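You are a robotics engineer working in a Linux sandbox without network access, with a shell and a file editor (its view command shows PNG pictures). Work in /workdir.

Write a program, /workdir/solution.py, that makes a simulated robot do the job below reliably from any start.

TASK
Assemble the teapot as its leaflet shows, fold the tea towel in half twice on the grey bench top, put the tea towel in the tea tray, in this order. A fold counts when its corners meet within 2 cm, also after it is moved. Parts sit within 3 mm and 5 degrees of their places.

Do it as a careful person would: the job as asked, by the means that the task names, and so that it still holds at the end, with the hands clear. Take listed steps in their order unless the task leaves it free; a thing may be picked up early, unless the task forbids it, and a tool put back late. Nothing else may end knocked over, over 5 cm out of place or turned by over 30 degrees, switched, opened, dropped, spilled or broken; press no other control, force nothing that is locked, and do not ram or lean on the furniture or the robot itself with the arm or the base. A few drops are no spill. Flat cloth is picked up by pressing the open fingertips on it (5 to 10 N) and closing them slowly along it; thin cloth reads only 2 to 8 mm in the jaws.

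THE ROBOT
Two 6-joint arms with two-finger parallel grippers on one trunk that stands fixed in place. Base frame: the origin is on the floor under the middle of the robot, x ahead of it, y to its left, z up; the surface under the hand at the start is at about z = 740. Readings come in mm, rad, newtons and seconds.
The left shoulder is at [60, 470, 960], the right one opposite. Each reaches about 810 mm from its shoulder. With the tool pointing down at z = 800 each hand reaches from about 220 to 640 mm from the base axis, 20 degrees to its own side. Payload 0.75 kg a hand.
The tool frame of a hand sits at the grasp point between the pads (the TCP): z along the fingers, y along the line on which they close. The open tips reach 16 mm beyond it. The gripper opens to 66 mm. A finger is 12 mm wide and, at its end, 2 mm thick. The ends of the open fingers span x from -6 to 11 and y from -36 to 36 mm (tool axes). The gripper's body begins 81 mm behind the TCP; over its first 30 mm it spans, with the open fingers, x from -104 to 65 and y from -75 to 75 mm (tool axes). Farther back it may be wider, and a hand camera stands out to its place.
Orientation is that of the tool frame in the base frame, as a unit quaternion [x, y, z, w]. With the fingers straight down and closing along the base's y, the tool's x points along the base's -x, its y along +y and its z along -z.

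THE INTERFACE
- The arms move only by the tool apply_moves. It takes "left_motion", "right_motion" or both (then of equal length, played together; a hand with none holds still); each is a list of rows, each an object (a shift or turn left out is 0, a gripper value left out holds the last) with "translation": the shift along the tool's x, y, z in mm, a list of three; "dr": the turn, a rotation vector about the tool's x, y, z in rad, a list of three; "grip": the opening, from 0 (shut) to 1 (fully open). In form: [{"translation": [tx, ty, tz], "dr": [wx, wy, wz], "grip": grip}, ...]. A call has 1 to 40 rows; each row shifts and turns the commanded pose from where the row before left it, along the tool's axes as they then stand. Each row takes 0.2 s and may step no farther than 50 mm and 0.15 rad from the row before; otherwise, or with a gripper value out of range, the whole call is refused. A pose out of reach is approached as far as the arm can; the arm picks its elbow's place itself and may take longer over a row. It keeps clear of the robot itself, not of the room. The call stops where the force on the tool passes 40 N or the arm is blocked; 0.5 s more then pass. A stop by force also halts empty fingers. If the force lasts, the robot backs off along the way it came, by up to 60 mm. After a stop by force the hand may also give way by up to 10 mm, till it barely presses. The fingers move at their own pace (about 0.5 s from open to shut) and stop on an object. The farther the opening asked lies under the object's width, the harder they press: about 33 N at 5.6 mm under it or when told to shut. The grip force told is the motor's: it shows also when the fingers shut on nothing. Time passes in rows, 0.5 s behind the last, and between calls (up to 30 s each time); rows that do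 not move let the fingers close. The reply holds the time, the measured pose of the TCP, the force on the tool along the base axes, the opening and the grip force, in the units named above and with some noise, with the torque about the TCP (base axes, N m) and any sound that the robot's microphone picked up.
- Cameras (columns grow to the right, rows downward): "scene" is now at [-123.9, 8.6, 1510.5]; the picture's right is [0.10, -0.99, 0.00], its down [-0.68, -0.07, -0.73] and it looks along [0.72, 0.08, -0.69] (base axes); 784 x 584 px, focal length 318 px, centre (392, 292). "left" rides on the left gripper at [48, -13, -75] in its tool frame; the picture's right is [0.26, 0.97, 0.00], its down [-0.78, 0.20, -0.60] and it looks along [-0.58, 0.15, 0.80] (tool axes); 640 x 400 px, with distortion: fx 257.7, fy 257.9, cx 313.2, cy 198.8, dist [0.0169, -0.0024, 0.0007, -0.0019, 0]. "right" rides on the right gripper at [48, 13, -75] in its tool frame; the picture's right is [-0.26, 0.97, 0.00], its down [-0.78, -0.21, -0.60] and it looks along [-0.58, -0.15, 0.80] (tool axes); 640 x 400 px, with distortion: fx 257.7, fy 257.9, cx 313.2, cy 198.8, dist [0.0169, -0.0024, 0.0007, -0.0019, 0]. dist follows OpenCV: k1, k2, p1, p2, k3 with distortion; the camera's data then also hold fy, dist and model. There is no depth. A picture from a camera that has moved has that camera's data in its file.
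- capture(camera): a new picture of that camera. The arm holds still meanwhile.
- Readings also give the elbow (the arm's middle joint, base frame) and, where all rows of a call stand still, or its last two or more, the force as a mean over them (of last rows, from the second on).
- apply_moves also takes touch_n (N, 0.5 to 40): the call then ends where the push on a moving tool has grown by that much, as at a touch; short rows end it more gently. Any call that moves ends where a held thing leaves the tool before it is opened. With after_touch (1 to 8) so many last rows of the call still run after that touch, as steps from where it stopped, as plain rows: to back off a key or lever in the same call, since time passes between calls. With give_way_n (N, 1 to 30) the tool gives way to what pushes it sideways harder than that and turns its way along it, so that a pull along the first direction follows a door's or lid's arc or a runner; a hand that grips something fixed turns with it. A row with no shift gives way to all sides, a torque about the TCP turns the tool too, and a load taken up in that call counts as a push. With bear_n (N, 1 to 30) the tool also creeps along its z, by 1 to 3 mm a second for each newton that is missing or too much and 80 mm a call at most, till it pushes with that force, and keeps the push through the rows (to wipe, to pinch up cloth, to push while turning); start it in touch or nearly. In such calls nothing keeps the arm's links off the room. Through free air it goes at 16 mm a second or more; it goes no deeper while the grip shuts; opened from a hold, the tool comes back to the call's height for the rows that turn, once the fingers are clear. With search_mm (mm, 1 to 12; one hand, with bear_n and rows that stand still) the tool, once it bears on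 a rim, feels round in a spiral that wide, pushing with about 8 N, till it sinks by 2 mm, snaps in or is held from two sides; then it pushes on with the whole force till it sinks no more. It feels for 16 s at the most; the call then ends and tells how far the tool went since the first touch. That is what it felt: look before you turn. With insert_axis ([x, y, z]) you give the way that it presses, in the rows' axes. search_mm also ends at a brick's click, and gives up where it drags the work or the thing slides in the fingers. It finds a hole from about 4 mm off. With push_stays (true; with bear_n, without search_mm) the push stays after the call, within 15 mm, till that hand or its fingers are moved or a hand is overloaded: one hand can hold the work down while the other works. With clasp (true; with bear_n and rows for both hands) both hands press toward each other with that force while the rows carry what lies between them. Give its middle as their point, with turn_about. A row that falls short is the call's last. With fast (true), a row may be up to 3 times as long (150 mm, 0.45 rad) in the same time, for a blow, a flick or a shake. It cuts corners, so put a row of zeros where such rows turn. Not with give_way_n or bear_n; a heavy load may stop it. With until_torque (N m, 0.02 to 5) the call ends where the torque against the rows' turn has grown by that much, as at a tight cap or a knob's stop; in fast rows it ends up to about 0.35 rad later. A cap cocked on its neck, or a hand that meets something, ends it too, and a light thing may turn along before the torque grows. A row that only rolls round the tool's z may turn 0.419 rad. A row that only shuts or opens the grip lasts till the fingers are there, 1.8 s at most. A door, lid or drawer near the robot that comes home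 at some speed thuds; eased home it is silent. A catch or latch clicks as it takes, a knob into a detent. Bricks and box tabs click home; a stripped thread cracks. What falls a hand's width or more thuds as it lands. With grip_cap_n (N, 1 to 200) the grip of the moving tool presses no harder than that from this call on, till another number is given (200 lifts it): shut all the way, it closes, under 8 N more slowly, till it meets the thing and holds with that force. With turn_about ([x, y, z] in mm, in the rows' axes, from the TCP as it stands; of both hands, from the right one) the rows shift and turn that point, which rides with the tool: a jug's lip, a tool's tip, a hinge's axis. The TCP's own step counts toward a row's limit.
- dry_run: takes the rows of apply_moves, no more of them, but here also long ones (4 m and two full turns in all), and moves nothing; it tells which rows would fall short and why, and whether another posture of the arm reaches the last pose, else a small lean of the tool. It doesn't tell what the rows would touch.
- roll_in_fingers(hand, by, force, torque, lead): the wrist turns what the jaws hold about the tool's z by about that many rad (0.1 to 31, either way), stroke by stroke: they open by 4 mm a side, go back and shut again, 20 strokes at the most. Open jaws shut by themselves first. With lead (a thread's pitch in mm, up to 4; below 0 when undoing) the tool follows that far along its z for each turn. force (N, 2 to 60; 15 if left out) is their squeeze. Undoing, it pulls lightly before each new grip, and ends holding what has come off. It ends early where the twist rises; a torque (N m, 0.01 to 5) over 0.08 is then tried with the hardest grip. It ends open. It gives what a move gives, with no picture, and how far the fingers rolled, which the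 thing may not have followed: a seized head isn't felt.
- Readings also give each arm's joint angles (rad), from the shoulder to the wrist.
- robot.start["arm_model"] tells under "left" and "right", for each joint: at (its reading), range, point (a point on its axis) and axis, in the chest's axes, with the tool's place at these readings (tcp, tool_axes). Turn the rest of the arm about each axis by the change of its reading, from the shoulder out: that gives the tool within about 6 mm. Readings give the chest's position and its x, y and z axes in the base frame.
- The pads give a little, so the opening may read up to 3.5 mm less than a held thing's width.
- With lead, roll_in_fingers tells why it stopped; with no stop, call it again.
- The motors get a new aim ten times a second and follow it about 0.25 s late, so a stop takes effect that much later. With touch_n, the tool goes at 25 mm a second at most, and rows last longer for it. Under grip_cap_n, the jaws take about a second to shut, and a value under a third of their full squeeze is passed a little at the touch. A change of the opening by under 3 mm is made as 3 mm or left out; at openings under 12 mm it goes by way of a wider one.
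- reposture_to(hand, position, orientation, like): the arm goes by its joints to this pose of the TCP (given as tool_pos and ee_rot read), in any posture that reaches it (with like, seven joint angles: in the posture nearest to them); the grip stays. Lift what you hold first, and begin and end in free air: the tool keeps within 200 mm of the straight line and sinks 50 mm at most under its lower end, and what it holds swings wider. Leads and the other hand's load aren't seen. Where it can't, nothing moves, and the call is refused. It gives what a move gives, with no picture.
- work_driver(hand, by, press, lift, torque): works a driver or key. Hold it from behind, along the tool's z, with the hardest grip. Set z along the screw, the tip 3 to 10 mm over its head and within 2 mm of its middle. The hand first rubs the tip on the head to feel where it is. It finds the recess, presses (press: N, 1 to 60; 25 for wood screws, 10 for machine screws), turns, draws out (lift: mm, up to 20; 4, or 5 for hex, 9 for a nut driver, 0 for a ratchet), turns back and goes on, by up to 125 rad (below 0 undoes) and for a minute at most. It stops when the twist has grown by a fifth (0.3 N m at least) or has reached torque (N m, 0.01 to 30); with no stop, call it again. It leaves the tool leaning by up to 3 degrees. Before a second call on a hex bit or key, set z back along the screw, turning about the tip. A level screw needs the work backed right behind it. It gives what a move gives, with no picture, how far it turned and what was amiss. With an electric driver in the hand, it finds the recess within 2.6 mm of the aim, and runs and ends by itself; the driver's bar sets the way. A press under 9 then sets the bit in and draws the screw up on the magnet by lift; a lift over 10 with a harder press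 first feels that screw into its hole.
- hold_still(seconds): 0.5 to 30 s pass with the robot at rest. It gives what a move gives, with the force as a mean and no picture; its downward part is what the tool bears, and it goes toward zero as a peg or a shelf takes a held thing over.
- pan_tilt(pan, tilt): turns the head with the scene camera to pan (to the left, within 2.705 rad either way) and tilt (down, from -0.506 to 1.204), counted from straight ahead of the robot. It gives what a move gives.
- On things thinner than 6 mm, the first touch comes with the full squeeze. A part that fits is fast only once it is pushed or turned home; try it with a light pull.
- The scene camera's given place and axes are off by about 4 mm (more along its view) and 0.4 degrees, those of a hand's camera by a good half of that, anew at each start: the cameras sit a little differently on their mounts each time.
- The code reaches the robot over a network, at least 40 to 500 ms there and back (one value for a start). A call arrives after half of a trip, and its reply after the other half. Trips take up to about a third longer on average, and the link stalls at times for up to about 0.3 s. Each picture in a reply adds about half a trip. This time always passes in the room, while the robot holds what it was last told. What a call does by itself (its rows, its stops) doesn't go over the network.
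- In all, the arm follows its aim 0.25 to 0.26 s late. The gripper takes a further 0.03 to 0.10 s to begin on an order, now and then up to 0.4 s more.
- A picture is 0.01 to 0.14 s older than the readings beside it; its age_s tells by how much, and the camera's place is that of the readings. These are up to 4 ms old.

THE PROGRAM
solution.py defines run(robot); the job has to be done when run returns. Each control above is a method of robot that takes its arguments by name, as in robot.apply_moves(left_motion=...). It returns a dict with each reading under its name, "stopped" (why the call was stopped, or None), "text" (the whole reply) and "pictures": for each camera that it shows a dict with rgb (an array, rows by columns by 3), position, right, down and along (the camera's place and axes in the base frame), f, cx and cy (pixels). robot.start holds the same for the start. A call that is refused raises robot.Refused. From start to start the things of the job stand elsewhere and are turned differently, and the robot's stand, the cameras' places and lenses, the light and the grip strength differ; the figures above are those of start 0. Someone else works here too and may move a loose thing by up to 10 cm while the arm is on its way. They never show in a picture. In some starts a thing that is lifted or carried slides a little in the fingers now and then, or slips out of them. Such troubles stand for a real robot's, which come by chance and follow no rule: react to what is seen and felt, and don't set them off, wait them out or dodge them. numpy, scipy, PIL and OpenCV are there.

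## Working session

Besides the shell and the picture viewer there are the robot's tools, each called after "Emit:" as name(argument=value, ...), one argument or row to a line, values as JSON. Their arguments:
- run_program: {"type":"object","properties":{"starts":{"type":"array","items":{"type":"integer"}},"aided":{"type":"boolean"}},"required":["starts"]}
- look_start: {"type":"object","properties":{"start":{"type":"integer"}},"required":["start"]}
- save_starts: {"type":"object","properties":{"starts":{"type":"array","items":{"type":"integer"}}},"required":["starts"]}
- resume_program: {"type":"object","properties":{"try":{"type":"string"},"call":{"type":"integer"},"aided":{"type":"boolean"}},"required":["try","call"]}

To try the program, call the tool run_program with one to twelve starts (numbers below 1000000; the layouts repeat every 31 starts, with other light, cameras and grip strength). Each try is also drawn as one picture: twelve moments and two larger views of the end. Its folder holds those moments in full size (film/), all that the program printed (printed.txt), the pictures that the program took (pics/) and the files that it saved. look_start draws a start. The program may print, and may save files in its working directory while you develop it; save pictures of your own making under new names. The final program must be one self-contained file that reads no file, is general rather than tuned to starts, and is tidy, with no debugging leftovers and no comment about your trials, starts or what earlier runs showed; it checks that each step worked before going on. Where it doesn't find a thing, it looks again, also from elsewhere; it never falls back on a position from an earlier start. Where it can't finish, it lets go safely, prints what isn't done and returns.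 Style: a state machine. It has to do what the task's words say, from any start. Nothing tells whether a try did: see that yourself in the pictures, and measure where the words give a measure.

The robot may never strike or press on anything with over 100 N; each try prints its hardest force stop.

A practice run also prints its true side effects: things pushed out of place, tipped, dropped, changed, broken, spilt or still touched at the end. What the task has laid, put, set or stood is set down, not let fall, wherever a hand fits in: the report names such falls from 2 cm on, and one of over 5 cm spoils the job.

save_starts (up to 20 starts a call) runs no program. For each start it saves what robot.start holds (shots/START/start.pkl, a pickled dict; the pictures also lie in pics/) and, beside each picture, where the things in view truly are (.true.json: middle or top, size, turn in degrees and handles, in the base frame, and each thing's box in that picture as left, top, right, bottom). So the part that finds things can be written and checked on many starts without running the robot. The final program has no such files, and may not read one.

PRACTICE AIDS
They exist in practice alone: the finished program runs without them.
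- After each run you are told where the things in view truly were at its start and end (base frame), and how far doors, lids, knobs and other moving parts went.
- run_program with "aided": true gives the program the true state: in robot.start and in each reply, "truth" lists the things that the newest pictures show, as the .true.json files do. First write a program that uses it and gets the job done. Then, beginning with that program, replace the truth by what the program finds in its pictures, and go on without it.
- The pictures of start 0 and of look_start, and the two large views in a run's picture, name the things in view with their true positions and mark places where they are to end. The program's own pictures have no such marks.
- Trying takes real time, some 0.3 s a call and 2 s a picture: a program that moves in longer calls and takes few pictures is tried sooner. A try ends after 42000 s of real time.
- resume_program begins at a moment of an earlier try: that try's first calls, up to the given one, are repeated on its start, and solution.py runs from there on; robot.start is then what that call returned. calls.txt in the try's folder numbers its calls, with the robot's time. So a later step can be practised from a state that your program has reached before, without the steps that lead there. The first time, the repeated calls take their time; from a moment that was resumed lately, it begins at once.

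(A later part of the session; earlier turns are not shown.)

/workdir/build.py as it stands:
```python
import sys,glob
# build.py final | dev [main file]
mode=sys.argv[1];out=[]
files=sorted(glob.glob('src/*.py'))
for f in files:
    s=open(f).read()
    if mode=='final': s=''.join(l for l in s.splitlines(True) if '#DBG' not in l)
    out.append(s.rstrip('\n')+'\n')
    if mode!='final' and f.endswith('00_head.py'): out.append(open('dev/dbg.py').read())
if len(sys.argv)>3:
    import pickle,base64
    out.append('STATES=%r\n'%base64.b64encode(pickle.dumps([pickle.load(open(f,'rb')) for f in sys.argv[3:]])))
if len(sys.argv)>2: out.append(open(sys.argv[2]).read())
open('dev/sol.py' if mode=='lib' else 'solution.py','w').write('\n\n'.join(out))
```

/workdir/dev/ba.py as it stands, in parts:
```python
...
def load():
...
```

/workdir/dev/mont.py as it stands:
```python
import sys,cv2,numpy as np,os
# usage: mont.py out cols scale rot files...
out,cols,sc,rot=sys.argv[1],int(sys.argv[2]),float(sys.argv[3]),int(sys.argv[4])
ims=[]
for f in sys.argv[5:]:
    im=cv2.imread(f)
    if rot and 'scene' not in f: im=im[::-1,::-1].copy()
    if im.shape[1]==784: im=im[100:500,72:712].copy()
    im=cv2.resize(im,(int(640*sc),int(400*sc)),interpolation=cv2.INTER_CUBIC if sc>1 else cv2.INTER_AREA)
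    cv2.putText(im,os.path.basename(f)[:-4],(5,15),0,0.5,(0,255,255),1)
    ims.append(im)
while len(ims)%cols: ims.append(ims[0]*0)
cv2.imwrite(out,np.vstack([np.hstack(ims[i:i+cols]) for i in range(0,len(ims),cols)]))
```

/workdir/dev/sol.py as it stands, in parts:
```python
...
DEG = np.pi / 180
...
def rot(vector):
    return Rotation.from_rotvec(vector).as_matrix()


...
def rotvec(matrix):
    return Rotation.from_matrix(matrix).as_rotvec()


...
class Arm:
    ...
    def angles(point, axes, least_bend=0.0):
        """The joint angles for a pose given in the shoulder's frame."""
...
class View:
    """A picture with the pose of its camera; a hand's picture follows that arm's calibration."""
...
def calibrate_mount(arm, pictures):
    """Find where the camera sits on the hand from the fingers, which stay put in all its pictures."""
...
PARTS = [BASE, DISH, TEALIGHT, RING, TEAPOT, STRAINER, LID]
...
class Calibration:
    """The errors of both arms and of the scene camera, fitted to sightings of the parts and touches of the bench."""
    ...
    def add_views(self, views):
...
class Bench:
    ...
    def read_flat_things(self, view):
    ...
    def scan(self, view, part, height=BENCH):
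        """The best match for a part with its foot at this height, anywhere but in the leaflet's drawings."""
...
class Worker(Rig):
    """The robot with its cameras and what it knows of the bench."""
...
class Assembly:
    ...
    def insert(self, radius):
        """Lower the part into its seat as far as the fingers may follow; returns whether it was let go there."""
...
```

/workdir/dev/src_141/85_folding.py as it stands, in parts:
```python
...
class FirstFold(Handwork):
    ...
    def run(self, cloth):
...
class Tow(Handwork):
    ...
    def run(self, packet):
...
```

Emit:
run_program(
  starts=[1108,1109,1110,1111,1112,1113,1114,1115,1116,1117,1118,1119],
)

```text
start 1108: the program ran to its end; ended at 1088 s after 457 calls; force stops 0; side effects: none; picture: runs/141_start1108/film.png
truly, at the start (base frame, mm): teapot warmer base middle [424.0, 310.0, 746.0], turned -90.0 degrees; candle dish middle [582.0, -335.0, 746.0], turned 115.0 degrees; tealight middle [579.0, -70.0, 748.0], turned 147.0 degrees; warmer ring middle [584.0, 316.0, 762.0], turned -6.0 degrees; enamel teapot middle [259.0, 318.0, 786.0], turned -95.0 degrees; tea strainer middle [342.0, 544.0, 773.0], turned 53.0 degrees; teapot lid middle [635.0, -236.0, 756.0], turned -71.0 degrees; tea towel middle [356.0, 18.0, 741.0], its own corners [[211.0, -189.0, 741.0], [492.0, -186.0, 741.0], [494.0, 216.0, 741.0], [213.0, 213.0, 743.0]], 100% lying open; grey bench top top [550.0, 0.0, 740.0], turned -90.0 degrees; tray top [362.0, -394.0, 746.0], turned -91.0 degrees; tea tray middle [362.0, -394.0, 749.0], turned -91.0 degrees
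truly, at the end (base frame, mm): teapot warmer base middle [424.0, 310.0, 746.0], turned -90.0 degrees; warmer ring middle [423.0, 309.0, 768.0], turned -25.0 degrees; enamel teapot middle [424.0, 310.0, 831.0], turned -179.0 degrees; tea strainer middle [425.0, 310.0, 855.0], turned 12.0 degrees; teapot lid middle [425.0, 310.0, 897.0], turned 1.0 degrees; tea towel middle [371.0, -393.0, 750.0], its own corners [[286.0, -310.0, 748.0], [293.0, -310.0, 747.0], [291.0, -312.0, 751.0], [289.0, -309.0, 750.0]], 27% lying open; grey bench top top [550.0, 0.0, 740.0], turned -90.0 degrees; tray top [362.0, -394.0, 746.0], turned -91.0 degrees; tea tray middle [362.0, -394.0, 749.0], turned -91.0 degrees
go_to_part: the warmer ring is not where it was
All done.

start 1109: the program ran to its end; ended at 1096 s after 481 calls; force stops 0; side effects: none; picture: runs/141_start1109/film.png
truly, at the start (base frame, mm): teapot warmer base middle [490.0, 394.0, 746.0], turned -93.0 degrees; candle dish middle [584.0, -283.0, 746.0], turned -173.0 degrees; tealight middle [612.0, -493.0, 748.0], turned -122.0 degrees; warmer ring middle [630.0, 374.0, 762.0], turned -87.0 degrees; enamel teapot middle [312.0, 407.0, 786.0], turned -95.0 degrees; tea strainer middle [490.0, 527.0, 773.0], turned 1.0 degrees; teapot lid middle [699.0, -323.0, 756.0], turned -145.0 degrees; tea towel middle [446.0, 35.0, 741.0], its own corners [[297.0, -169.0, 741.0], [578.0, -172.0, 741.0], [588.0, 230.0, 741.0], [307.0, 233.0, 744.0]], 100% lying open; grey bench top top [600.0, 50.0, 740.0], turned -90.0 degrees; tray top [401.0, -334.0, 746.0], turned -90.0 degrees; tea tray middle [401.0, -334.0, 749.0], turned -90.0 degrees
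truly, at the end (base frame, mm): teapot warmer base middle [490.0, 394.0, 746.0], turned -93.0 degrees; warmer ring middle [489.0, 394.0, 768.0], turned -117.0 degrees; enamel teapot middle [490.0, 395.0, 831.0], turned 179.0 degrees; tea strainer middle [490.0, 395.0, 855.0], turned -111.0 degrees; teapot lid middle [491.0, 394.0, 897.0], turned -56.0 degrees; tea towel middle [409.0, -330.0, 750.0], its own corners [[326.0, -244.0, 749.0], [328.0, -248.0, 747.0], [331.0, -249.0, 752.0], [327.0, -247.0, 750.0]], 27% lying open; grey bench top top [600.0, 50.0, 740.0], turned -90.0 degrees; tray top [401.0, -334.0, 746.0], turned -90.0 degrees
seat_part: stopped in row 6 (left hand): the held thing left the tool; the commanded pose is now the measured one
All done.

start 1110: the program ran to its end; ended at 1210 s after 502 calls; force stops 0; side effects: none; picture: runs/141_start1110/film.png
truly, at the start (base frame, mm): teapot warmer base middle [428.0, 413.0, 746.0], turned -87.0 degrees; candle dish middle [589.0, -254.0, 746.0], turned -119.0 degrees; tealight middle [590.0, -155.0, 748.0], turned 68.0 degrees; warmer ring middle [579.0, 463.0, 762.0], turned 78.0 degrees; enamel teapot middle [278.0, 435.0, 786.0], turned -85.0 degrees; tea strainer middle [454.0, 564.0, 773.0], turned -144.0 degrees; teapot lid middle [713.0, -420.0, 756.0], turned 56.0 degrees; tea towel middle [439.0, 104.0, 741.0], its own corners [[289.0, -99.0, 741.0], [570.0, -104.0, 741.0], [582.0, 299.0, 741.0], [301.0, 303.0, 743.0]], 100% lying open; grey bench top top [550.0, 100.0, 740.0], turned -90.0 degrees; tray top [373.0, -267.0, 746.0], turned -100.0 degrees; teapot leaflet middle [766.0, 300.0, 873.0], turned -88.0 degrees
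truly, at the end (base frame, mm): teapot warmer base middle [428.0, 413.0, 746.0], turned -87.0 degrees; warmer ring middle [427.0, 414.0, 768.0], turned 71.0 degrees; enamel teapot middle [428.0, 414.0, 831.0], turned 179.0 degrees; tea strainer middle [428.0, 414.0, 855.0], turned -166.0 degrees; teapot lid middle [429.0, 413.0, 897.0], turned 158.0 degrees; tea towel middle [374.0, -268.0, 750.0], its own corners [[300.0, -173.0, 748.0], [307.0, -174.0, 747.0], [302.0, -182.0, 752.0], [300.0, -176.0, 750.0]], 27% lying open; grey bench top top [550.0, 100.0, 740.0], turned -90.0 degrees; tray top [373.0, -267.0, 746.0], turned -100.0 degrees
hand_over: stopped in row 11 (right hand): the held thing left the tool; the commanded pose is now the measured one
seat_part: stopped in row 8 (left hand): the held thing left the tool; the commanded pose is now the measured one
All done.

start 1111: the program ran to its end; ended at 1202 s after 450 calls; force stops 0; side effects: none; picture: runs/141_start1111/film.png
truly, at the start (base frame, mm): teapot warmer base middle [481.0, 402.0, 746.0], turned -90.0 degrees; candle dish middle [590.0, 186.0, 746.0], turned 130.0 degrees; tealight middle [634.0, -148.0, 748.0], turned -58.0 degrees; warmer ring middle [527.0, 613.0, 762.0], turned -81.0 degrees; enamel teapot middle [292.0, 439.0, 786.0], turned -77.0 degrees; tea strainer middle [408.0, 647.0, 773.0], turned -102.0 degrees; teapot lid middle [692.0, -271.0, 756.0], turned -96.0 degrees; tea towel middle [374.0, 108.0, 741.0], its own corners [[218.0, -91.0, 741.0], [499.0, -103.0, 741.0], [523.0, 298.0, 741.0], [242.0, 311.0, 744.0]], 100% lying open; grey bench top top [550.0, 100.0, 740.0], turned -90.0 degrees; tray top [354.0, -288.0, 746.0],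 turned -81.0 degrees; tea tray middle [354.0, -288.0, 749.0], turned -81.0 degrees; teapot leaflet middle [779.0, 213.0, 873.0], turned -79.0 degrees
truly, at the end (base frame, mm): teapot warmer base middle [481.0, 402.0, 746.0], turned -90.0 degrees; warmer ring middle [481.0, 402.0, 768.0], turned -110.0 degrees; enamel teapot middle [483.0, 402.0, 831.0], turned -180.0 degrees; tea strainer middle [483.0, 401.0, 855.0], turned -138.0 degrees; teapot lid middle [484.0, 401.0, 897.0], turned 1.0 degrees; tea towel middle [350.0, -283.0, 750.0], its own corners [[246.0, -229.0, 748.0], [250.0, -228.0, 747.0], [247.0, -233.0, 751.0], [244.0, -231.0, 749.0]], 27% lying open; grey bench top top [550.0, 100.0, 740.0], turned -90.0 degrees; tray top [354.0, -288.0, 746.0], turned -81.0 degrees
All done.

start 1112: the program ran to its end; ended at 1231 s after 460 calls; force stops 0; side effects: none; picture: runs/141_start1112/film.png
truly, at the start (base frame, mm): teapot warmer base middle [485.0, 259.0, 746.0], turned -88.0 degrees; candle dish middle [695.0, -423.0, 746.0], turned -178.0 degrees; tealight middle [621.0, -415.0, 748.0], turned 20.0 degrees; warmer ring middle [618.0, 305.0, 762.0], turned 88.0 degrees; enamel teapot middle [316.0, 340.0, 786.0], turned -85.0 degrees; tea strainer middle [460.0, 461.0, 773.0], turned 160.0 degrees; teapot lid middle [722.0, -278.0, 756.0], turned -74.0 degrees; tea towel middle [448.0, -65.0, 741.0], its own corners [[300.0, -268.0, 748.0], [579.0, -265.0, 760.0], [590.0, 130.0, 741.0], [309.0, 132.0, 743.0]], 100% lying open; grey bench top top [600.0, -50.0, 740.0], turned -90.0 degrees; tray top [420.0, -364.0, 746.0], turned -88.0 degrees; tea tray middle [420.0, -364.0, 749.0], turned -88.0 degrees
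truly, at the end (base frame, mm): teapot warmer base middle [485.0, 259.0, 746.0], turned -88.0 degrees; warmer ring middle [485.0, 259.0, 768.0], turned 64.0 degrees; enamel teapot middle [485.0, 260.0, 831.0], turned 176.0 degrees; tea strainer middle [485.0, 260.0, 855.0], turned 135.0 degrees; teapot lid middle [484.0, 260.0, 897.0], turned -7.0 degrees; tea towel middle [426.0, -361.0, 750.0], its own corners [[339.0, -283.0, 749.0], [340.0, -287.0, 747.0], [339.0, -287.0, 751.0], [334.0, -286.0, 749.0]], 27% lying open; grey bench top top [600.0, -50.0, 740.0], turned -90.0 degrees; tray top [420.0, -364.0, 746.0], turned -88.0 degrees
All done.

start 1113: the program ran to its end; ended at 962 s after 403 calls; force stops 0; side effects: none; picture: runs/141_start1113/film.png
truly, at the start (base frame, mm): teapot warmer base middle [443.0, 390.0, 746.0], turned -92.0 degrees; candle dish middle [600.0, -28.0, 746.0], turned -110.0 degrees; tealight middle [597.0, -396.0, 748.0], turned -1.0 degrees; warmer ring middle [582.0, 421.0, 762.0], turned -88.0 degrees; enamel teapot middle [293.0, 477.0, 786.0], turned -86.0 degrees; tea strainer middle [531.0, 545.0, 773.0], turned 100.0 degrees; teapot lid middle [699.0, -269.0, 756.0], turned 53.0 degrees; tea towel middle [399.0, 96.0, 741.0], its own corners [[251.0, -108.0, 741.0], [532.0, -111.0, 741.0], [541.0, 291.0, 741.0], [260.0, 294.0, 744.0]], 100% lying open; grey bench top top [550.0, 100.0, 740.0], turned -90.0 degrees; tray top [334.0, -227.0, 746.0], turned -81.0 degrees; tea tray middle [334.0, -227.0, 749.0], turned -81.0 degrees
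truly, at the end (base frame, mm): teapot warmer base middle [443.0, 390.0, 746.0], turned -92.0 degrees; warmer ring middle [443.0, 389.0, 768.0], turned -117.0 degrees; enamel teapot middle [444.0, 389.0, 831.0], turned -180.0 degrees; tea strainer middle [542.0, 464.0, 767.0], turned 116.0 degrees; teapot lid middle [699.0, -269.0, 756.0], turned 53.0 degrees; tea towel middle [400.0, 94.0, 741.0], its own corners [[254.0, -109.0, 741.0], [534.0, -112.0, 741.0], [541.0, 290.0, 741.0], [259.0, 290.0, 744.0]], 100% lying open; grey bench top top [550.0, 100.0, 740.0], turned -90.0 degrees; tray top [334.0, -227.0, 746.0], turned -81.0 degrees
go_to_part: the warmer ring is not where it was
seat_part: stopped in row 8 (left hand): the held thing left the tool; the commanded pose is now the measured one
seat_part: stopped in row 8 (left hand): the held thing left the tool; the commanded pose is now the measured one
seat_part: stopped in row 6 (left hand): the held thing left the tool; the commanded pose is now the measured one
look_for_parts: the strainer is not to be seen
look_for_parts: the strainer is not to be seen
look_for_parts: the strainer is not to be seen
look_for_parts: the strainer is not to be seen
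look_for_parts: the strainer is not to be seen
look_for_parts: the strainer is not to be seen
look_for_parts: the strainer is not to be seen
Not done: assemble the teapot; fold the tea towel; fold it again; put it in the tea tray

start 1114: the program ran to its end; ended at 966 s after 418 calls; force stops 0; side effects: none; picture: runs/141_start1114/film.png
truly, at the start (base frame, mm): teapot warmer base middle [494.0, 287.0, 746.0], turned -112.0 degrees; candle dish middle [578.0, -11.0, 746.0], turned -165.0 degrees; tealight middle [564.0, -514.0, 748.0], turned -125.0 degrees; warmer ring middle [549.0, 498.0, 762.0], turned 95.0 degrees; enamel teapot middle [268.0, 342.0, 786.0], turned 77.0 degrees; tea strainer middle [413.0, 457.0, 773.0], turned 2.0 degrees; teapot lid middle [755.0, -283.0, 756.0], turned 162.0 degrees; tea towel middle [371.0, -23.0, 741.0], its own corners [[225.0, -229.0, 741.0], [506.0, -228.0, 741.0], [511.0, 173.0, 741.0], [230.0, 173.0, 744.0]], 100% lying open; grey bench top top [550.0, 0.0, 740.0], turned -90.0 degrees; tray top [349.0, -365.0, 746.0], turned -96.0 degrees; tea tray middle [349.0, -365.0, 749.0], turned -96.0 degrees
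truly, at the end (base frame, mm): teapot warmer base middle [494.0, 287.0, 746.0], turned -112.0 degrees; warmer ring middle [494.0, 288.0, 768.0], turned 71.0 degrees; enamel teapot middle [494.0, 287.0, 831.0], turned -7.0 degrees; tea strainer middle [494.0, 287.0, 855.0], turned -18.0 degrees; teapot lid middle [494.0, 286.0, 897.0], turned -60.0 degrees; tea towel middle [356.0, -361.0, 750.0], its own corners [[282.0, -266.0, 749.0], [287.0, -267.0, 747.0], [288.0, -271.0, 752.0], [284.0, -268.0, 750.0]], 27% lying open; grey bench top top [550.0, 0.0, 740.0], turned -90.0 degrees; tray top [349.0, -365.0, 746.0], turned -96.0 degrees
All done.

start 1115: the program ran to its end; ended at 993 s after 442 calls; force stops 0; side effects: none; picture: runs/141_start1115/film.png
truly, at the start (base frame, mm): teapot warmer base middle [454.0, 319.0, 746.0], turned -95.0 degrees; candle dish middle [654.0, -127.0, 746.0], turned -89.0 degrees; tealight middle [581.0, -126.0, 748.0], turned -35.0 degrees; warmer ring middle [670.0, 485.0, 762.0], turned -165.0 degrees; enamel teapot middle [272.0, 334.0, 786.0], turned -100.0 degrees; tea strainer middle [598.0, 353.0, 773.0], turned -72.0 degrees; teapot lid middle [711.0, -458.0, 756.0], turned -179.0 degrees; tea towel middle [360.0, 8.0, 741.0], its own corners [[218.0, -201.0, 741.0], [499.0, -194.0, 741.0], [496.0, 208.0, 741.0], [214.0, 201.0, 744.0]], 100% lying open; grey bench top top [550.0, 0.0, 740.0], turned -90.0 degrees; tray top [389.0, -402.0, 746.0], turned -87.0 degrees; tea tray middle [389.0, -402.0, 749.0], turned -87.0 degrees
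truly, at the end (base frame, mm): teapot warmer base middle [454.0, 319.0, 746.0], turned -95.0 degrees; warmer ring middle [455.0, 319.0, 768.0], turned 147.0 degrees; enamel teapot middle [456.0, 319.0, 831.0], turned 179.0 degrees; tea strainer middle [455.0, 320.0, 855.0], turned 25.0 degrees; teapot lid middle [455.0, 320.0, 897.0], turned -73.0 degrees; tea towel middle [395.0, -404.0, 750.0], its own corners [[303.0, -333.0, 749.0], [305.0, -333.0, 747.0], [308.0, -330.0, 751.0], [306.0, -329.0, 749.0]], 27% lying open; grey bench top top [550.0, 0.0, 740.0], turned -90.0 degrees; tray top [389.0, -402.0, 746.0], turned -87.0 degrees; tea tray middle [389.0, -402.0, 749.0], turned -87.0 degrees
All done.

start 1116: the program ran to its end; ended at 935 s after 417 calls; force stops 0; side effects: none; picture: runs/141_start1116/film.png
truly, at the start (base frame, mm): teapot warmer base middle [519.0, 439.0, 746.0], turned -9.0 degrees; candle dish middle [668.0, -109.0, 746.0], turned -111.0 degrees; tealight middle [694.0, -316.0, 748.0], turned 129.0 degrees; warmer ring middle [609.0, 590.0, 762.0], turned -161.0 degrees; enamel teapot middle [327.0, 484.0, 786.0], turned -103.0 degrees; tea strainer middle [490.0, 689.0, 773.0], turned -99.0 degrees; teapot lid middle [632.0, 94.0, 756.0], turned 110.0 degrees; tea towel middle [435.0, 151.0, 741.0], its own corners [[286.0, -54.0, 742.0], [568.0, -56.0, 741.0], [577.0, 347.0, 741.0], [295.0, 349.0, 744.0]], 100% lying open; grey bench top top [600.0, 150.0, 740.0], turned -90.0 degrees; tray top [435.0, -213.0, 746.0], turned -91.0 degrees; tea tray middle [435.0, -213.0, 749.0], turned -91.0 degrees
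truly, at the end (base frame, mm): teapot warmer base middle [519.0, 439.0, 746.0], turned -9.0 degrees; warmer ring middle [518.0, 439.0, 768.0], turned -173.0 degrees; enamel teapot middle [519.0, 439.0, 831.0], turned 179.0 degrees; tea strainer middle [519.0, 439.0, 855.0], turned -128.0 degrees; teapot lid middle [519.0, 438.0, 897.0], turned 82.0 degrees; tea towel middle [444.0, -213.0, 750.0], its own corners [[357.0, -130.0, 748.0], [362.0, -130.0, 747.0], [362.0, -137.0, 752.0], [361.0, -133.0, 750.0]], 27% lying open; grey bench top top [600.0, 150.0, 740.0], turned -90.0 degrees; tray top [435.0, -213.0, 746.0], turned -91.0 degrees
seat_part: stopped in row 19 (left hand): the held thing left the tool; the commanded pose is now the measured one
All done.

start 1117: the program ran to its end; ended at 1200 s after 477 calls; force stops 0; side effects: none; picture: runs/141_start1117/film.png
truly, at the start (base frame, mm): teapot warmer base middle [440.0, 484.0, 746.0], turned 91.0 degrees; candle dish middle [704.0, -196.0, 746.0], turned 91.0 degrees; tealight middle [575.0, -112.0, 748.0], turned -114.0 degrees; warmer ring middle [598.0, 688.0, 762.0], turned -119.0 degrees; enamel teapot middle [276.0, 475.0, 786.0], turned -88.0 degrees; tea strainer middle [570.0, 430.0, 773.0], turned 113.0 degrees; teapot lid middle [651.0, -344.0, 756.0], turned 175.0 degrees; tea towel middle [385.0, 151.0, 741.0], its own corners [[236.0, -54.0, 742.0], [518.0, -56.0, 741.0], [527.0, 347.0, 741.0], [245.0, 349.0, 744.0]], 100% lying open; grey bench top top [550.0, 150.0, 740.0], turned -90.0 degrees; tray top [362.0, -237.0, 746.0], turned -95.0 degrees; teapot leaflet middle [736.0, 253.0, 873.0], turned -89.0 degrees; tea tray middle [362.0, -237.0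, 749.0], turned -95.0 degrees
truly, at the end (base frame, mm): teapot warmer base middle [440.0, 484.0, 746.0], turned 91.0 degrees; warmer ring middle [439.0, 484.0, 768.0], turned -155.0 degrees; enamel teapot middle [439.0, 485.0, 831.0], turned 180.0 degrees; tea strainer middle [440.0, 485.0, 855.0], turned 114.0 degrees; teapot lid middle [440.0, 485.0, 897.0], turned -71.0 degrees; tea towel middle [366.0, -240.0, 750.0], its own corners [[292.0, -143.0, 749.0], [298.0, -145.0, 747.0], [298.0, -151.0, 752.0], [298.0, -148.0, 750.0]], 27% lying open; grey bench top top [550.0, 150.0, 740.0], turned -90.0 degrees; tray top [362.0, -237.0, 746.0], turned -95.0 degrees
All done.

start 1118: the program ran to its end; ended at 1094 s after 470 calls; force stops 0; side effects: none; picture: runs/141_start1118/film.png
truly, at the start (base frame, mm): teapot warmer base middle [484.0, 341.0, 746.0], turned -87.0 degrees; candle dish middle [630.0, 104.0, 746.0], turned -5.0 degrees; tealight middle [766.0, -421.0, 748.0], turned 40.0 degrees; warmer ring middle [597.0, 519.0, 762.0], turned -150.0 degrees; enamel teapot middle [317.0, 376.0, 786.0], turned -82.0 degrees; tea strainer middle [444.0, 470.0, 773.0], turned -109.0 degrees; teapot lid middle [704.0, -249.0, 756.0], turned 31.0 degrees; tea towel middle [386.0, 44.0, 741.0], its own corners [[237.0, -160.0, 741.0], [518.0, -163.0, 741.0], [528.0, 239.0, 741.0], [247.0, 242.0, 744.0]], 100% lying open; grey bench top top [600.0, 50.0, 740.0], turned -90.0 degrees; tray top [397.0, -298.0, 746.0], turned -93.0 degrees; tea tray middle [397.0, -298.0, 749.0], turned -93.0 degrees
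truly, at the end (base frame, mm): teapot warmer base middle [484.0, 341.0, 746.0], turned -87.0 degrees; warmer ring middle [485.0, 342.0, 768.0], turned -165.0 degrees; enamel teapot middle [486.0, 342.0, 831.0], turned 180.0 degrees; tea strainer middle [485.0, 342.0, 855.0], turned -82.0 degrees; teapot lid middle [485.0, 343.0, 897.0], turned 118.0 degrees; tea towel middle [391.0, -296.0, 750.0], its own corners [[297.0, -220.0, 749.0], [302.0, -220.0, 747.0], [303.0, -230.0, 752.0], [299.0, -226.0, 750.0]], 27% lying open; grey bench top top [600.0, 50.0, 740.0], turned -90.0 degrees; tray top [397.0, -298.0, 746.0], turned -93.0 degrees
go_to_part: the candle dish is not where it was
All done.

start 1119: the program ran to its end; ended at 1151 s after 474 calls; force stops 0; side effects: none; picture: runs/141_start1119/film.png
truly, at the start (base frame, mm): teapot warmer base middle [469.0, 262.0, 746.0], turned -93.0 degrees; candle dish middle [584.0, -47.0, 746.0], turned 97.0 degrees; tealight middle [566.0, -428.0, 748.0], turned -140.0 degrees; warmer ring middle [552.0, 451.0, 762.0], turned 77.0 degrees; enamel teapot middle [294.0, 294.0, 786.0], turned -110.0 degrees; tea strainer middle [593.0, 237.0, 773.0], turned 23.0 degrees; teapot lid middle [448.0, -572.0, 756.0], turned 2.0 degrees; tea towel middle [402.0, -69.0, 741.0], its own corners [[241.0, -263.0, 741.0], [521.0, -284.0, 741.0], [556.0, 117.0, 741.0], [276.0, 137.0, 743.0]], 100% lying open; grey bench top top [550.0, -50.0, 740.0], turned -90.0 degrees; tray top [339.0, -379.0, 746.0], turned -92.0 degrees; tea tray middle [339.0, -379.0, 749.0], turned -92.0 degrees
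truly, at the end (base frame, mm): teapot warmer base middle [469.0, 262.0, 746.0], turned -93.0 degrees; warmer ring middle [469.0, 262.0, 768.0], turned 51.0 degrees; enamel teapot middle [469.0, 262.0, 831.0], turned -179.0 degrees; tea strainer middle [469.0, 262.0, 855.0], turned 21.0 degrees; teapot lid middle [469.0, 263.0, 897.0], turned 107.0 degrees; tea towel middle [337.0, -375.0, 750.0], its own corners [[244.0, -303.0, 748.0], [250.0, -302.0, 747.0], [246.0, -305.0, 752.0], [246.0, -303.0, 750.0]], 27% lying open; grey bench top top [550.0, -50.0, 740.0], turned -90.0 degrees; tray top [339.0, -379.0, 746.0], turned -92.0 degrees; notched panel middle [460.0, 975.0, 865.0], turned -90.0 degrees; tea tray middle [339.0, -379.0, 749.0], turned -92.0 degrees; bulb holder middle [260.0, 990.0, 752.0], turned -90.0 degrees
go_to_part: the tealight is not where it was
All done.
```

```bash
cd /workdir && b=runs/141_start1113/pics; ls $b/*.png | xargs -n1 basename | sed 's/.png//' | tail -n +17 | tr '\n' ' '; python - <<'E'
import glob,subprocess
F=sorted(glob.glob('/workdir/runs/141_start1113/pics/*.png'))
S=[i for i,f in enumerate(F) if 'scene' in f]
i=S[-7]
subprocess.run(['python','dev/mont.py','/tmp/m.png','3','0.75','1']+F[i-3:i+6])
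E
```

```text
132_scene 135_right 152_right 154_right 164_left 176_left 178_left 180_left 189_left 194_right 207_right 210_right 220_left 227_left 230_left 232_left 240_left 243_left 247_scene 250_left 262_left 266_scene 269_left 276_left 278_left 281_left 292_left 295_left 303_left 307_scene 310_left 318_left 320_left 322_left 335_left 338_left 352_left 356_scene 359_left 361_left 364_left 366_left 370_scene 373_left 375_left 378_left 380_left 384_scene 387_left 389_left 392_left 394_left 397_scene 400_left 402_left 405_left 407_left 410_scene 413_left 415_left 418_left 420_left 423_scene 426_left 428_left 431_left 433_left 436_scene 439_left 441_left 444_left 446_left 
```

View /tmp/m.png

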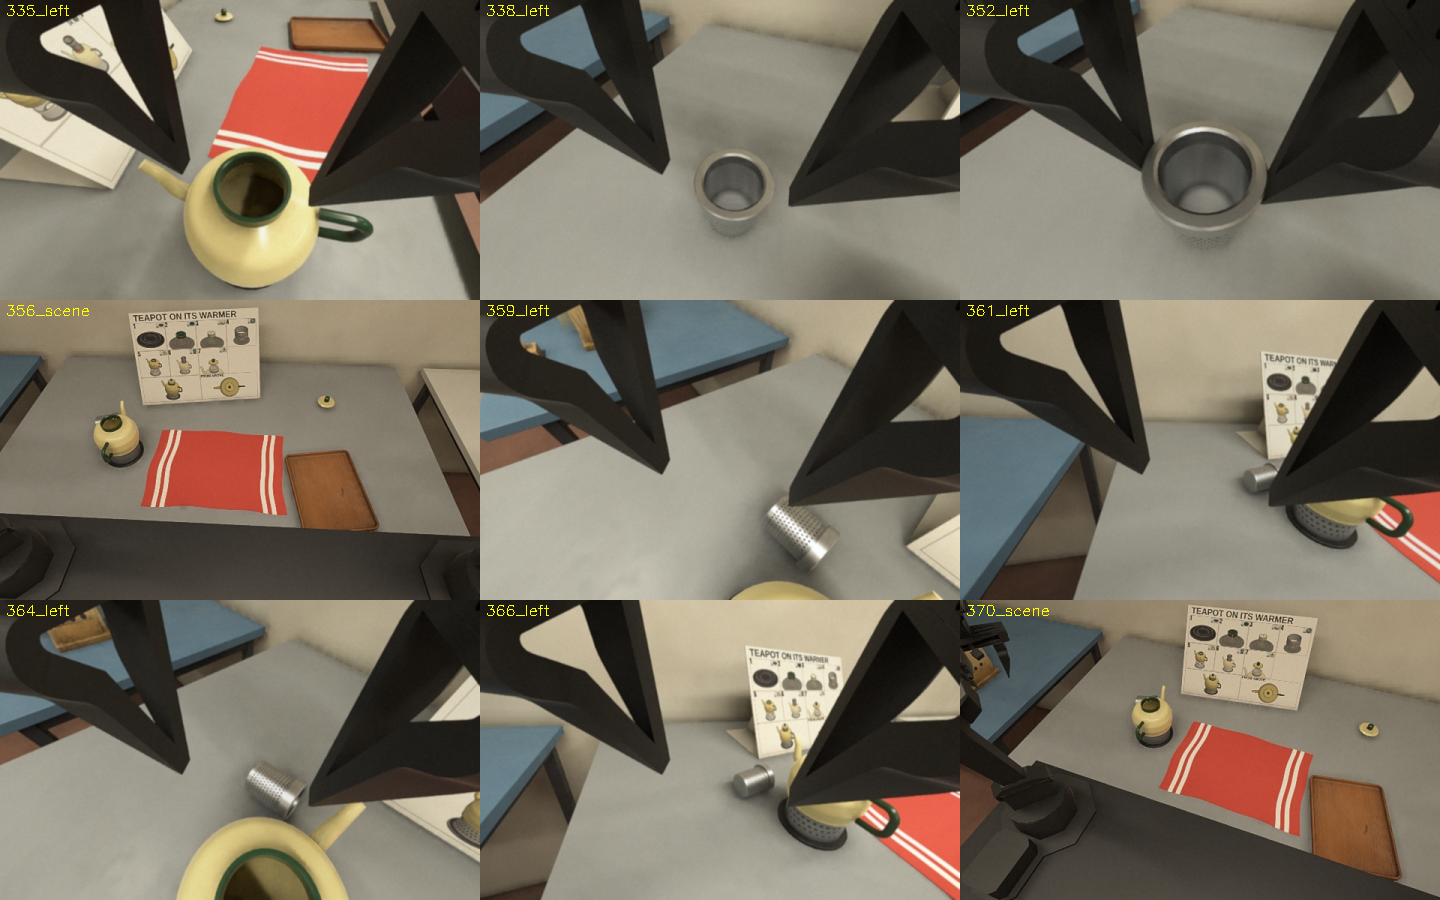

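Emit:
save_starts(
  starts=[1113],
)

```text
shots/1113: start.pkl, pics/000_scene.true.json, pics/000_right.true.json, pics/000_left.true.json
```

```bash
cd /workdir && cat dev/axis_t.py; sed -n 55,102p src/75_assembly.py; sed -n 388,406p src/75_assembly.py; grep -n "pan_tilt" runs/141_start1113/calls.txt | tr '\n' ';'
```

```text
import re,glob,numpy as np
np.set_printoptions(precision=2,suppress=True,linewidth=200)
num=lambda s:np.array([float(x) for x in re.findall(r'-?\d+\.?\d*',s)])
D={p:[] for p in('candle dish','tealight','warmer ring','teapot','strainer','lid')}
for f in sorted(glob.glob('runs/*/log.txt')):
    if int(f[5:8])<63: continue
    L=open(f).read().split('\n');last={};base=tb=None;moved=False;R={}
    for l in L:
        m=re.match(r'\[\d+ \d+\] seen (.+?) \d\.\d\d (\[.*?\])',l)
        if m: last[m[1]]=num(m[2])
        m=re.match(r'\[\d+ \d+\] stack\? \S+ \S+ (\[.*?\])',l)
        if m and base is not None and np.linalg.norm(num(m[1]))>3.5: moved=True
        m=re.match(r'\[\d+ \d+\] SEATED (.+?) \d\.\d\d (\[.*?\]) (\S+) TRUE (\[.*?\]).*TRUE (\[.*?\])',l)
        if m and float(m[3])<2.5:
            if m[1]=='warmer ring': base,tb=last[m[1]]-num(m[2]),num(m[5])
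            if base is not None and not moved: R[m[1]]=(f[5:-8],(last[m[1]]-base)[:2],(num(m[4])-tb)[:2],num(m[2])[:2],(num(m[4])-num(m[5]))[:2])
    for p,r in R.items():
        if np.linalg.norm(r[2])<8: D[p].append(r)
for p,R in D.items():
    if not R: continue
    b,t,s,k=[np.array([r[i] for r in R]) for i in(1,2,3,4)];n=np.linalg.norm
    print(p,len(R),'true',t.mean(0),t.std(0),np.sort(n(t,axis=1))[-6:],'\n   belief',b.mean(0),b.std(0),np.sort(n(b,axis=1))[-6:],'err',(b-t).mean(0),(b-t).std(0),'vs seat',s.mean(0),s.std(0),'true vs socket',k.std(0))
for r in D['lid']:
    if max(np.linalg.norm(r[1]),np.linalg.norm(r[2]))>2.4: print(r[0],*[f'{x[1]}{x[2]}' for p in list(D)[2:] for x in D[p] if x[0]==r[0]])
        self.bench.handle = handle_bearing(scene, self.bench.feet[TEAPOT])

    def note_standing(self, seen):
        if seen.part is self.part and length(seen.foot - self.seat) < 20:
            self.bench.note(seen.part, self.seat, UPRIGHT)
        else:
            seen = Sighting(seen.view, seen.part, (self.bench.on_top(seen.foot), UPRIGHT)).search(3).refine()
            self.bench.note(seen.part, seen.foot, seen.axes)

    def find_fallen(self, scene):
        """Find the strainer, the one part that is tall enough to tip over and roll away."""
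        spot = self.bench.find_stray(scene, self.worker.first_scene, STRAINER)
        seen = likeliest(scene, STRAINER, [(pose, 1) for pose in fallen_poses(spot, 24)], 5, 40, self.bench.poses)
        dbg("fallen", seen.merit, seen.foot, seen.tilt / DEG, bearing(seen.axes[:, 2]) / DEG, dbg_true(STRAINER))  #DBG
        if seen.merit < FAIR_MATCH:
            raise StepFailed("the strainer is not to be seen")
        self.bench.note(STRAINER, seen.foot, seen.axes)

    def find_hidden(self, part):
        """Look with the hands' cameras where the part was, and where the teapot hides the bench from the head."""
        worker, feet, found = self.worker, self.bench.feet, []

        def plausible(seen):
            return seen.merit > 0.5 and seen.distance < 560 and all(
                length((seen.foot - foot)[:2]) > part.radius + other.radius - 8
                for other, foot in feet.items() if other is not part)

        worker.grip(worker.arms, MAX_OPENING)
        for spot in (feet[part], feet[TEAPOT] + 130 * direction(bearing(feet[TEAPOT]))):
            arm = worker.nearer_arm(spot)
            for picture, joints in worker.survey_pictures(arm, [at_height(spot, BENCH)], 35 * DEG):
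                found.append(self.bench.scan(View(picture, arm, joints), part))
        dbg("hidden", part.name, [(round(s.merit, 2), s.foot, plausible(s)) for s in found], dbg_true(part))  #DBG
        if not any(map(plausible, found)):
            raise StepFailed(f"the {part.name} is not to be seen")
        self.note_standing(max(filter(plausible, found), key=lambda seen: seen.merit))

    def find_loose(self, scene, part):
        """Find a part that stands in sight, has fallen over or is hidden."""
        with suppress(StepFailed):
            return self.note_standing(self.look_for(scene, part))
        if part is STRAINER:
            with suppress(StepFailed):
                return self.find_fallen(scene)
        return self.find_hidden(part)

    def look_around(self, scene):
        """Find the stack and the loose parts anew, beginning with what may hide the others."""
        return entered

    def check_seat(self):
        """Whether the part was seen to sit level in its seat; if so, it counts as built."""
        part, seen = self.part, self.seen
        if seen.merit < GOOD_MATCH or length(seen.foot - self.seat) > 20:
            return False
        if self.landmark is BASE:
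            base = self.sighting(seen.view, BASE, 8).refine()
            if base.merit > GOOD_MATCH:
                self.shift_stack(base.foot)
        dbg("SEATED", part.name, seen.merit, seen.foot - self.seat, seen.tilt / DEG, dbg_true(part), dbg_true(FITS[part].socket))  #DBG
        if seen.tilt > 2.5 * DEG or abs(seen.foot[2] - self.seat[2]) > 2 or length(seen.foot - self.seat) > 5:
            return False
        self.bench.feet[part] = at_height(seen.foot, self.seat[2])
        self.built.append(part)
        return True
3:3 8.3 s pan_tilt;104:104 276.9 s pan_tilt;209:209 486.9 s pan_tilt;227:227 523.0 s pan_tilt;266:266 596.2 s pan_tilt;313:313 685.5 s pan_tilt;326:326 726.1 s pan_tilt;339:339 766.4 s pan_tilt;352:352 806.7 s pan_tilt;365:365 846.7 s pan_tilt;378:378 887.2 s pan_tilt;391:391 926.7 s pan_tilt;
```

```bash
cd /workdir && python dev/axis_t.py | tail -22 | cut -c1-170; cat > dev/recal.py <<'E'
# recal.py run start : rebuild a final try's calibration from its pictures (no touches)
import sys,json,glob,pickle;sys.path.insert(0,'/workdir/dev')
import sol
from sol import *
sol.dbg=lambda *a,**k:None
def pic(f):
    d=json.load(open(f[:-4]+'.json'));d['rgb']=cv2.imread(f)[...,::-1];return d
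def cam(p): return np.array(p['position'],float),rot(rotvec(np.column_stack([p[k] for k in('right','down','along')])))
class Re:
    def __init__(s,run,start):
        s.st=pickle.load(open(f'/workdir/shots/{start}/start.pkl','rb'))
        s.w=w=Worker(type('R',(),{'start':s.st})());b=w.bench
        s.F=F=sorted(glob.glob(f'/workdir/runs/{run}/pics/*.png'));S=[i for i,f in enumerate(F) if 'scene' in f]
        scene=View(pic(F[S[1]]));b.read_flat_things(scene);found=[b.scan(scene,p) for p in PARTS];views=[]
        for arm in w.arms:
            shots=[s.shot(f)[::2] for f in F[S[1]:S[2]] if arm.side in f]
            calibrate_mount(arm,[p for p,_ in shots]);views+=[View(p,arm,q) for p,q in shots]
        c=Calibration(w.arms,scene,found);c.add_views(views)
        b.feet,w.scene_error,w.first_scene=c.feet,scene.error,scene;b.read_flat_things(scene)
    def shot(s,f):
        arm=s.w.left if 'left' in f else s.w.right;p=pic(f)
        e0,a0=cam(s.st['pictures'][arm.side]);t0=np.array(s.st[arm.side+'_tool_pos']);r0=Rotation.from_quat(s.st[arm.side+'_ee_rot']).as_matrix()
        e,a=cam(p);T=a@a0.T
        return p,arm,arm.angles(e+T@(t0-e0)-arm.given_shoulder,T@r0)
if __name__=='__main__':
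    r=Re(*sys.argv[1:]);print([(p.name,f) for p,f in r.w.bench.feet.items()],[a.offset/DEG for a in r.w.arms])
E
python build.py lib; python dev/recal.py 141_start1113 1113
```

```text
warmer ring 92 true [-0.2   0.07] [1.03 0.73] [2.   2.   2.   2.   2.24 6.4 ] 
   belief [ 0.05 -0.18] [1.03 0.76] [1.7  2.12 2.47 2.66 3.59 5.05] err [ 0.24 -0.24] [0.75 0.65] vs seat [ 0.05 -0.18] [1.03 0.76] true vs socket [1.03 0.73]
teapot 91 true [-0.55  0.25] [0.9  0.83] [2.24 2.24 2.24 2.24 2.83 2.83] 
   belief [0.11 0.15] [0.86 0.86] [2.33 2.34 2.5  2.59 2.76 3.49] err [ 0.66 -0.1 ] [0.73 0.71] vs seat [0.06 0.18] [0.68 0.66] true vs socket [0.75 0.76]
strainer 87 true [-0.32  0.43] [0.99 0.78] [2.24 2.24 2.24 2.24 2.24 3.16] 
   belief [-0.14 -0.03] [0.86 0.75] [2.13 2.27 2.33 2.4  2.42 3.45] err [ 0.19 -0.45] [0.85 0.7 ] vs seat [-0.07 -0.1 ] [0.67 0.5 ] true vs socket [0.58 0.53]
lid 85 true [-0.05  0.53] [1.05 0.89] [2.24 2.24 2.24 2.83 3.   3.16] 
   belief [0.01 0.07] [0.93 0.83] [2.19 2.21 2.35 2.5  2.63 2.97] err [ 0.06 -0.46] [0.82 0.64] vs seat [0.24 0.12] [0.74 0.68] true vs socket [0.68 0.59]
076_start236 [ 0.2 -0.4][0. 0.] [-0.3 -0.9][-1. -1.] [-0.8 -0.9][-1.  0.] [-2.1 -2.1][-2. -1.]
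078_start299 [-0.1 -1. ][-1. -1.] [-1.1  0.6][-2.  1.] [-2.4  0.1][-3.  1.] [-2.3  0.5][-3.  1.]
078_start301 [ 0.7 -2. ][-1.  0.] [ 2.  -1.9][0. 0.] [ 1.  -1.6][-1.  1.] [-1.  -0.7][-2.  2.]
079_start321 [-1.6  0.1][-1.  0.] [-1.2  2. ][-2.  2.] [-0.4  2.3][0. 2.] [-0.4  2.6][0. 3.]
105_start1041 [-1.5 -0.1][-1.  0.] [-1.1  2. ][-1.  2.] [-3.   1.7][0. 1.] [-2.   1.5][-1.  2.]
[('warmer base', array([442.3, 390.1, 740. ])), ('candle dish', array([602., -30., 740.])), ('tealight', array([ 597.6, -397.9,  740. ])), ('warmer ring', array([581.8, 419.8, 740. ])), ('teapot', array([292.7, 476.9, 740. ])), ('strainer', array([531.3, 544.4, 740. ])), ('lid', array([ 700.1, -271.1,  740. ]))] [array([ 0.2,  0.3, -0.3, -0.5,  1.7, -1.9]), array([ 0. , -0.1, -0.2, -0.1,  0.4,  0.4])]
```

Emit:
save_starts(
  starts=[1096],
)

```text
shots/1096: start.pkl, pics/000_scene.true.json, pics/000_right.true.json, pics/000_left.true.json
```

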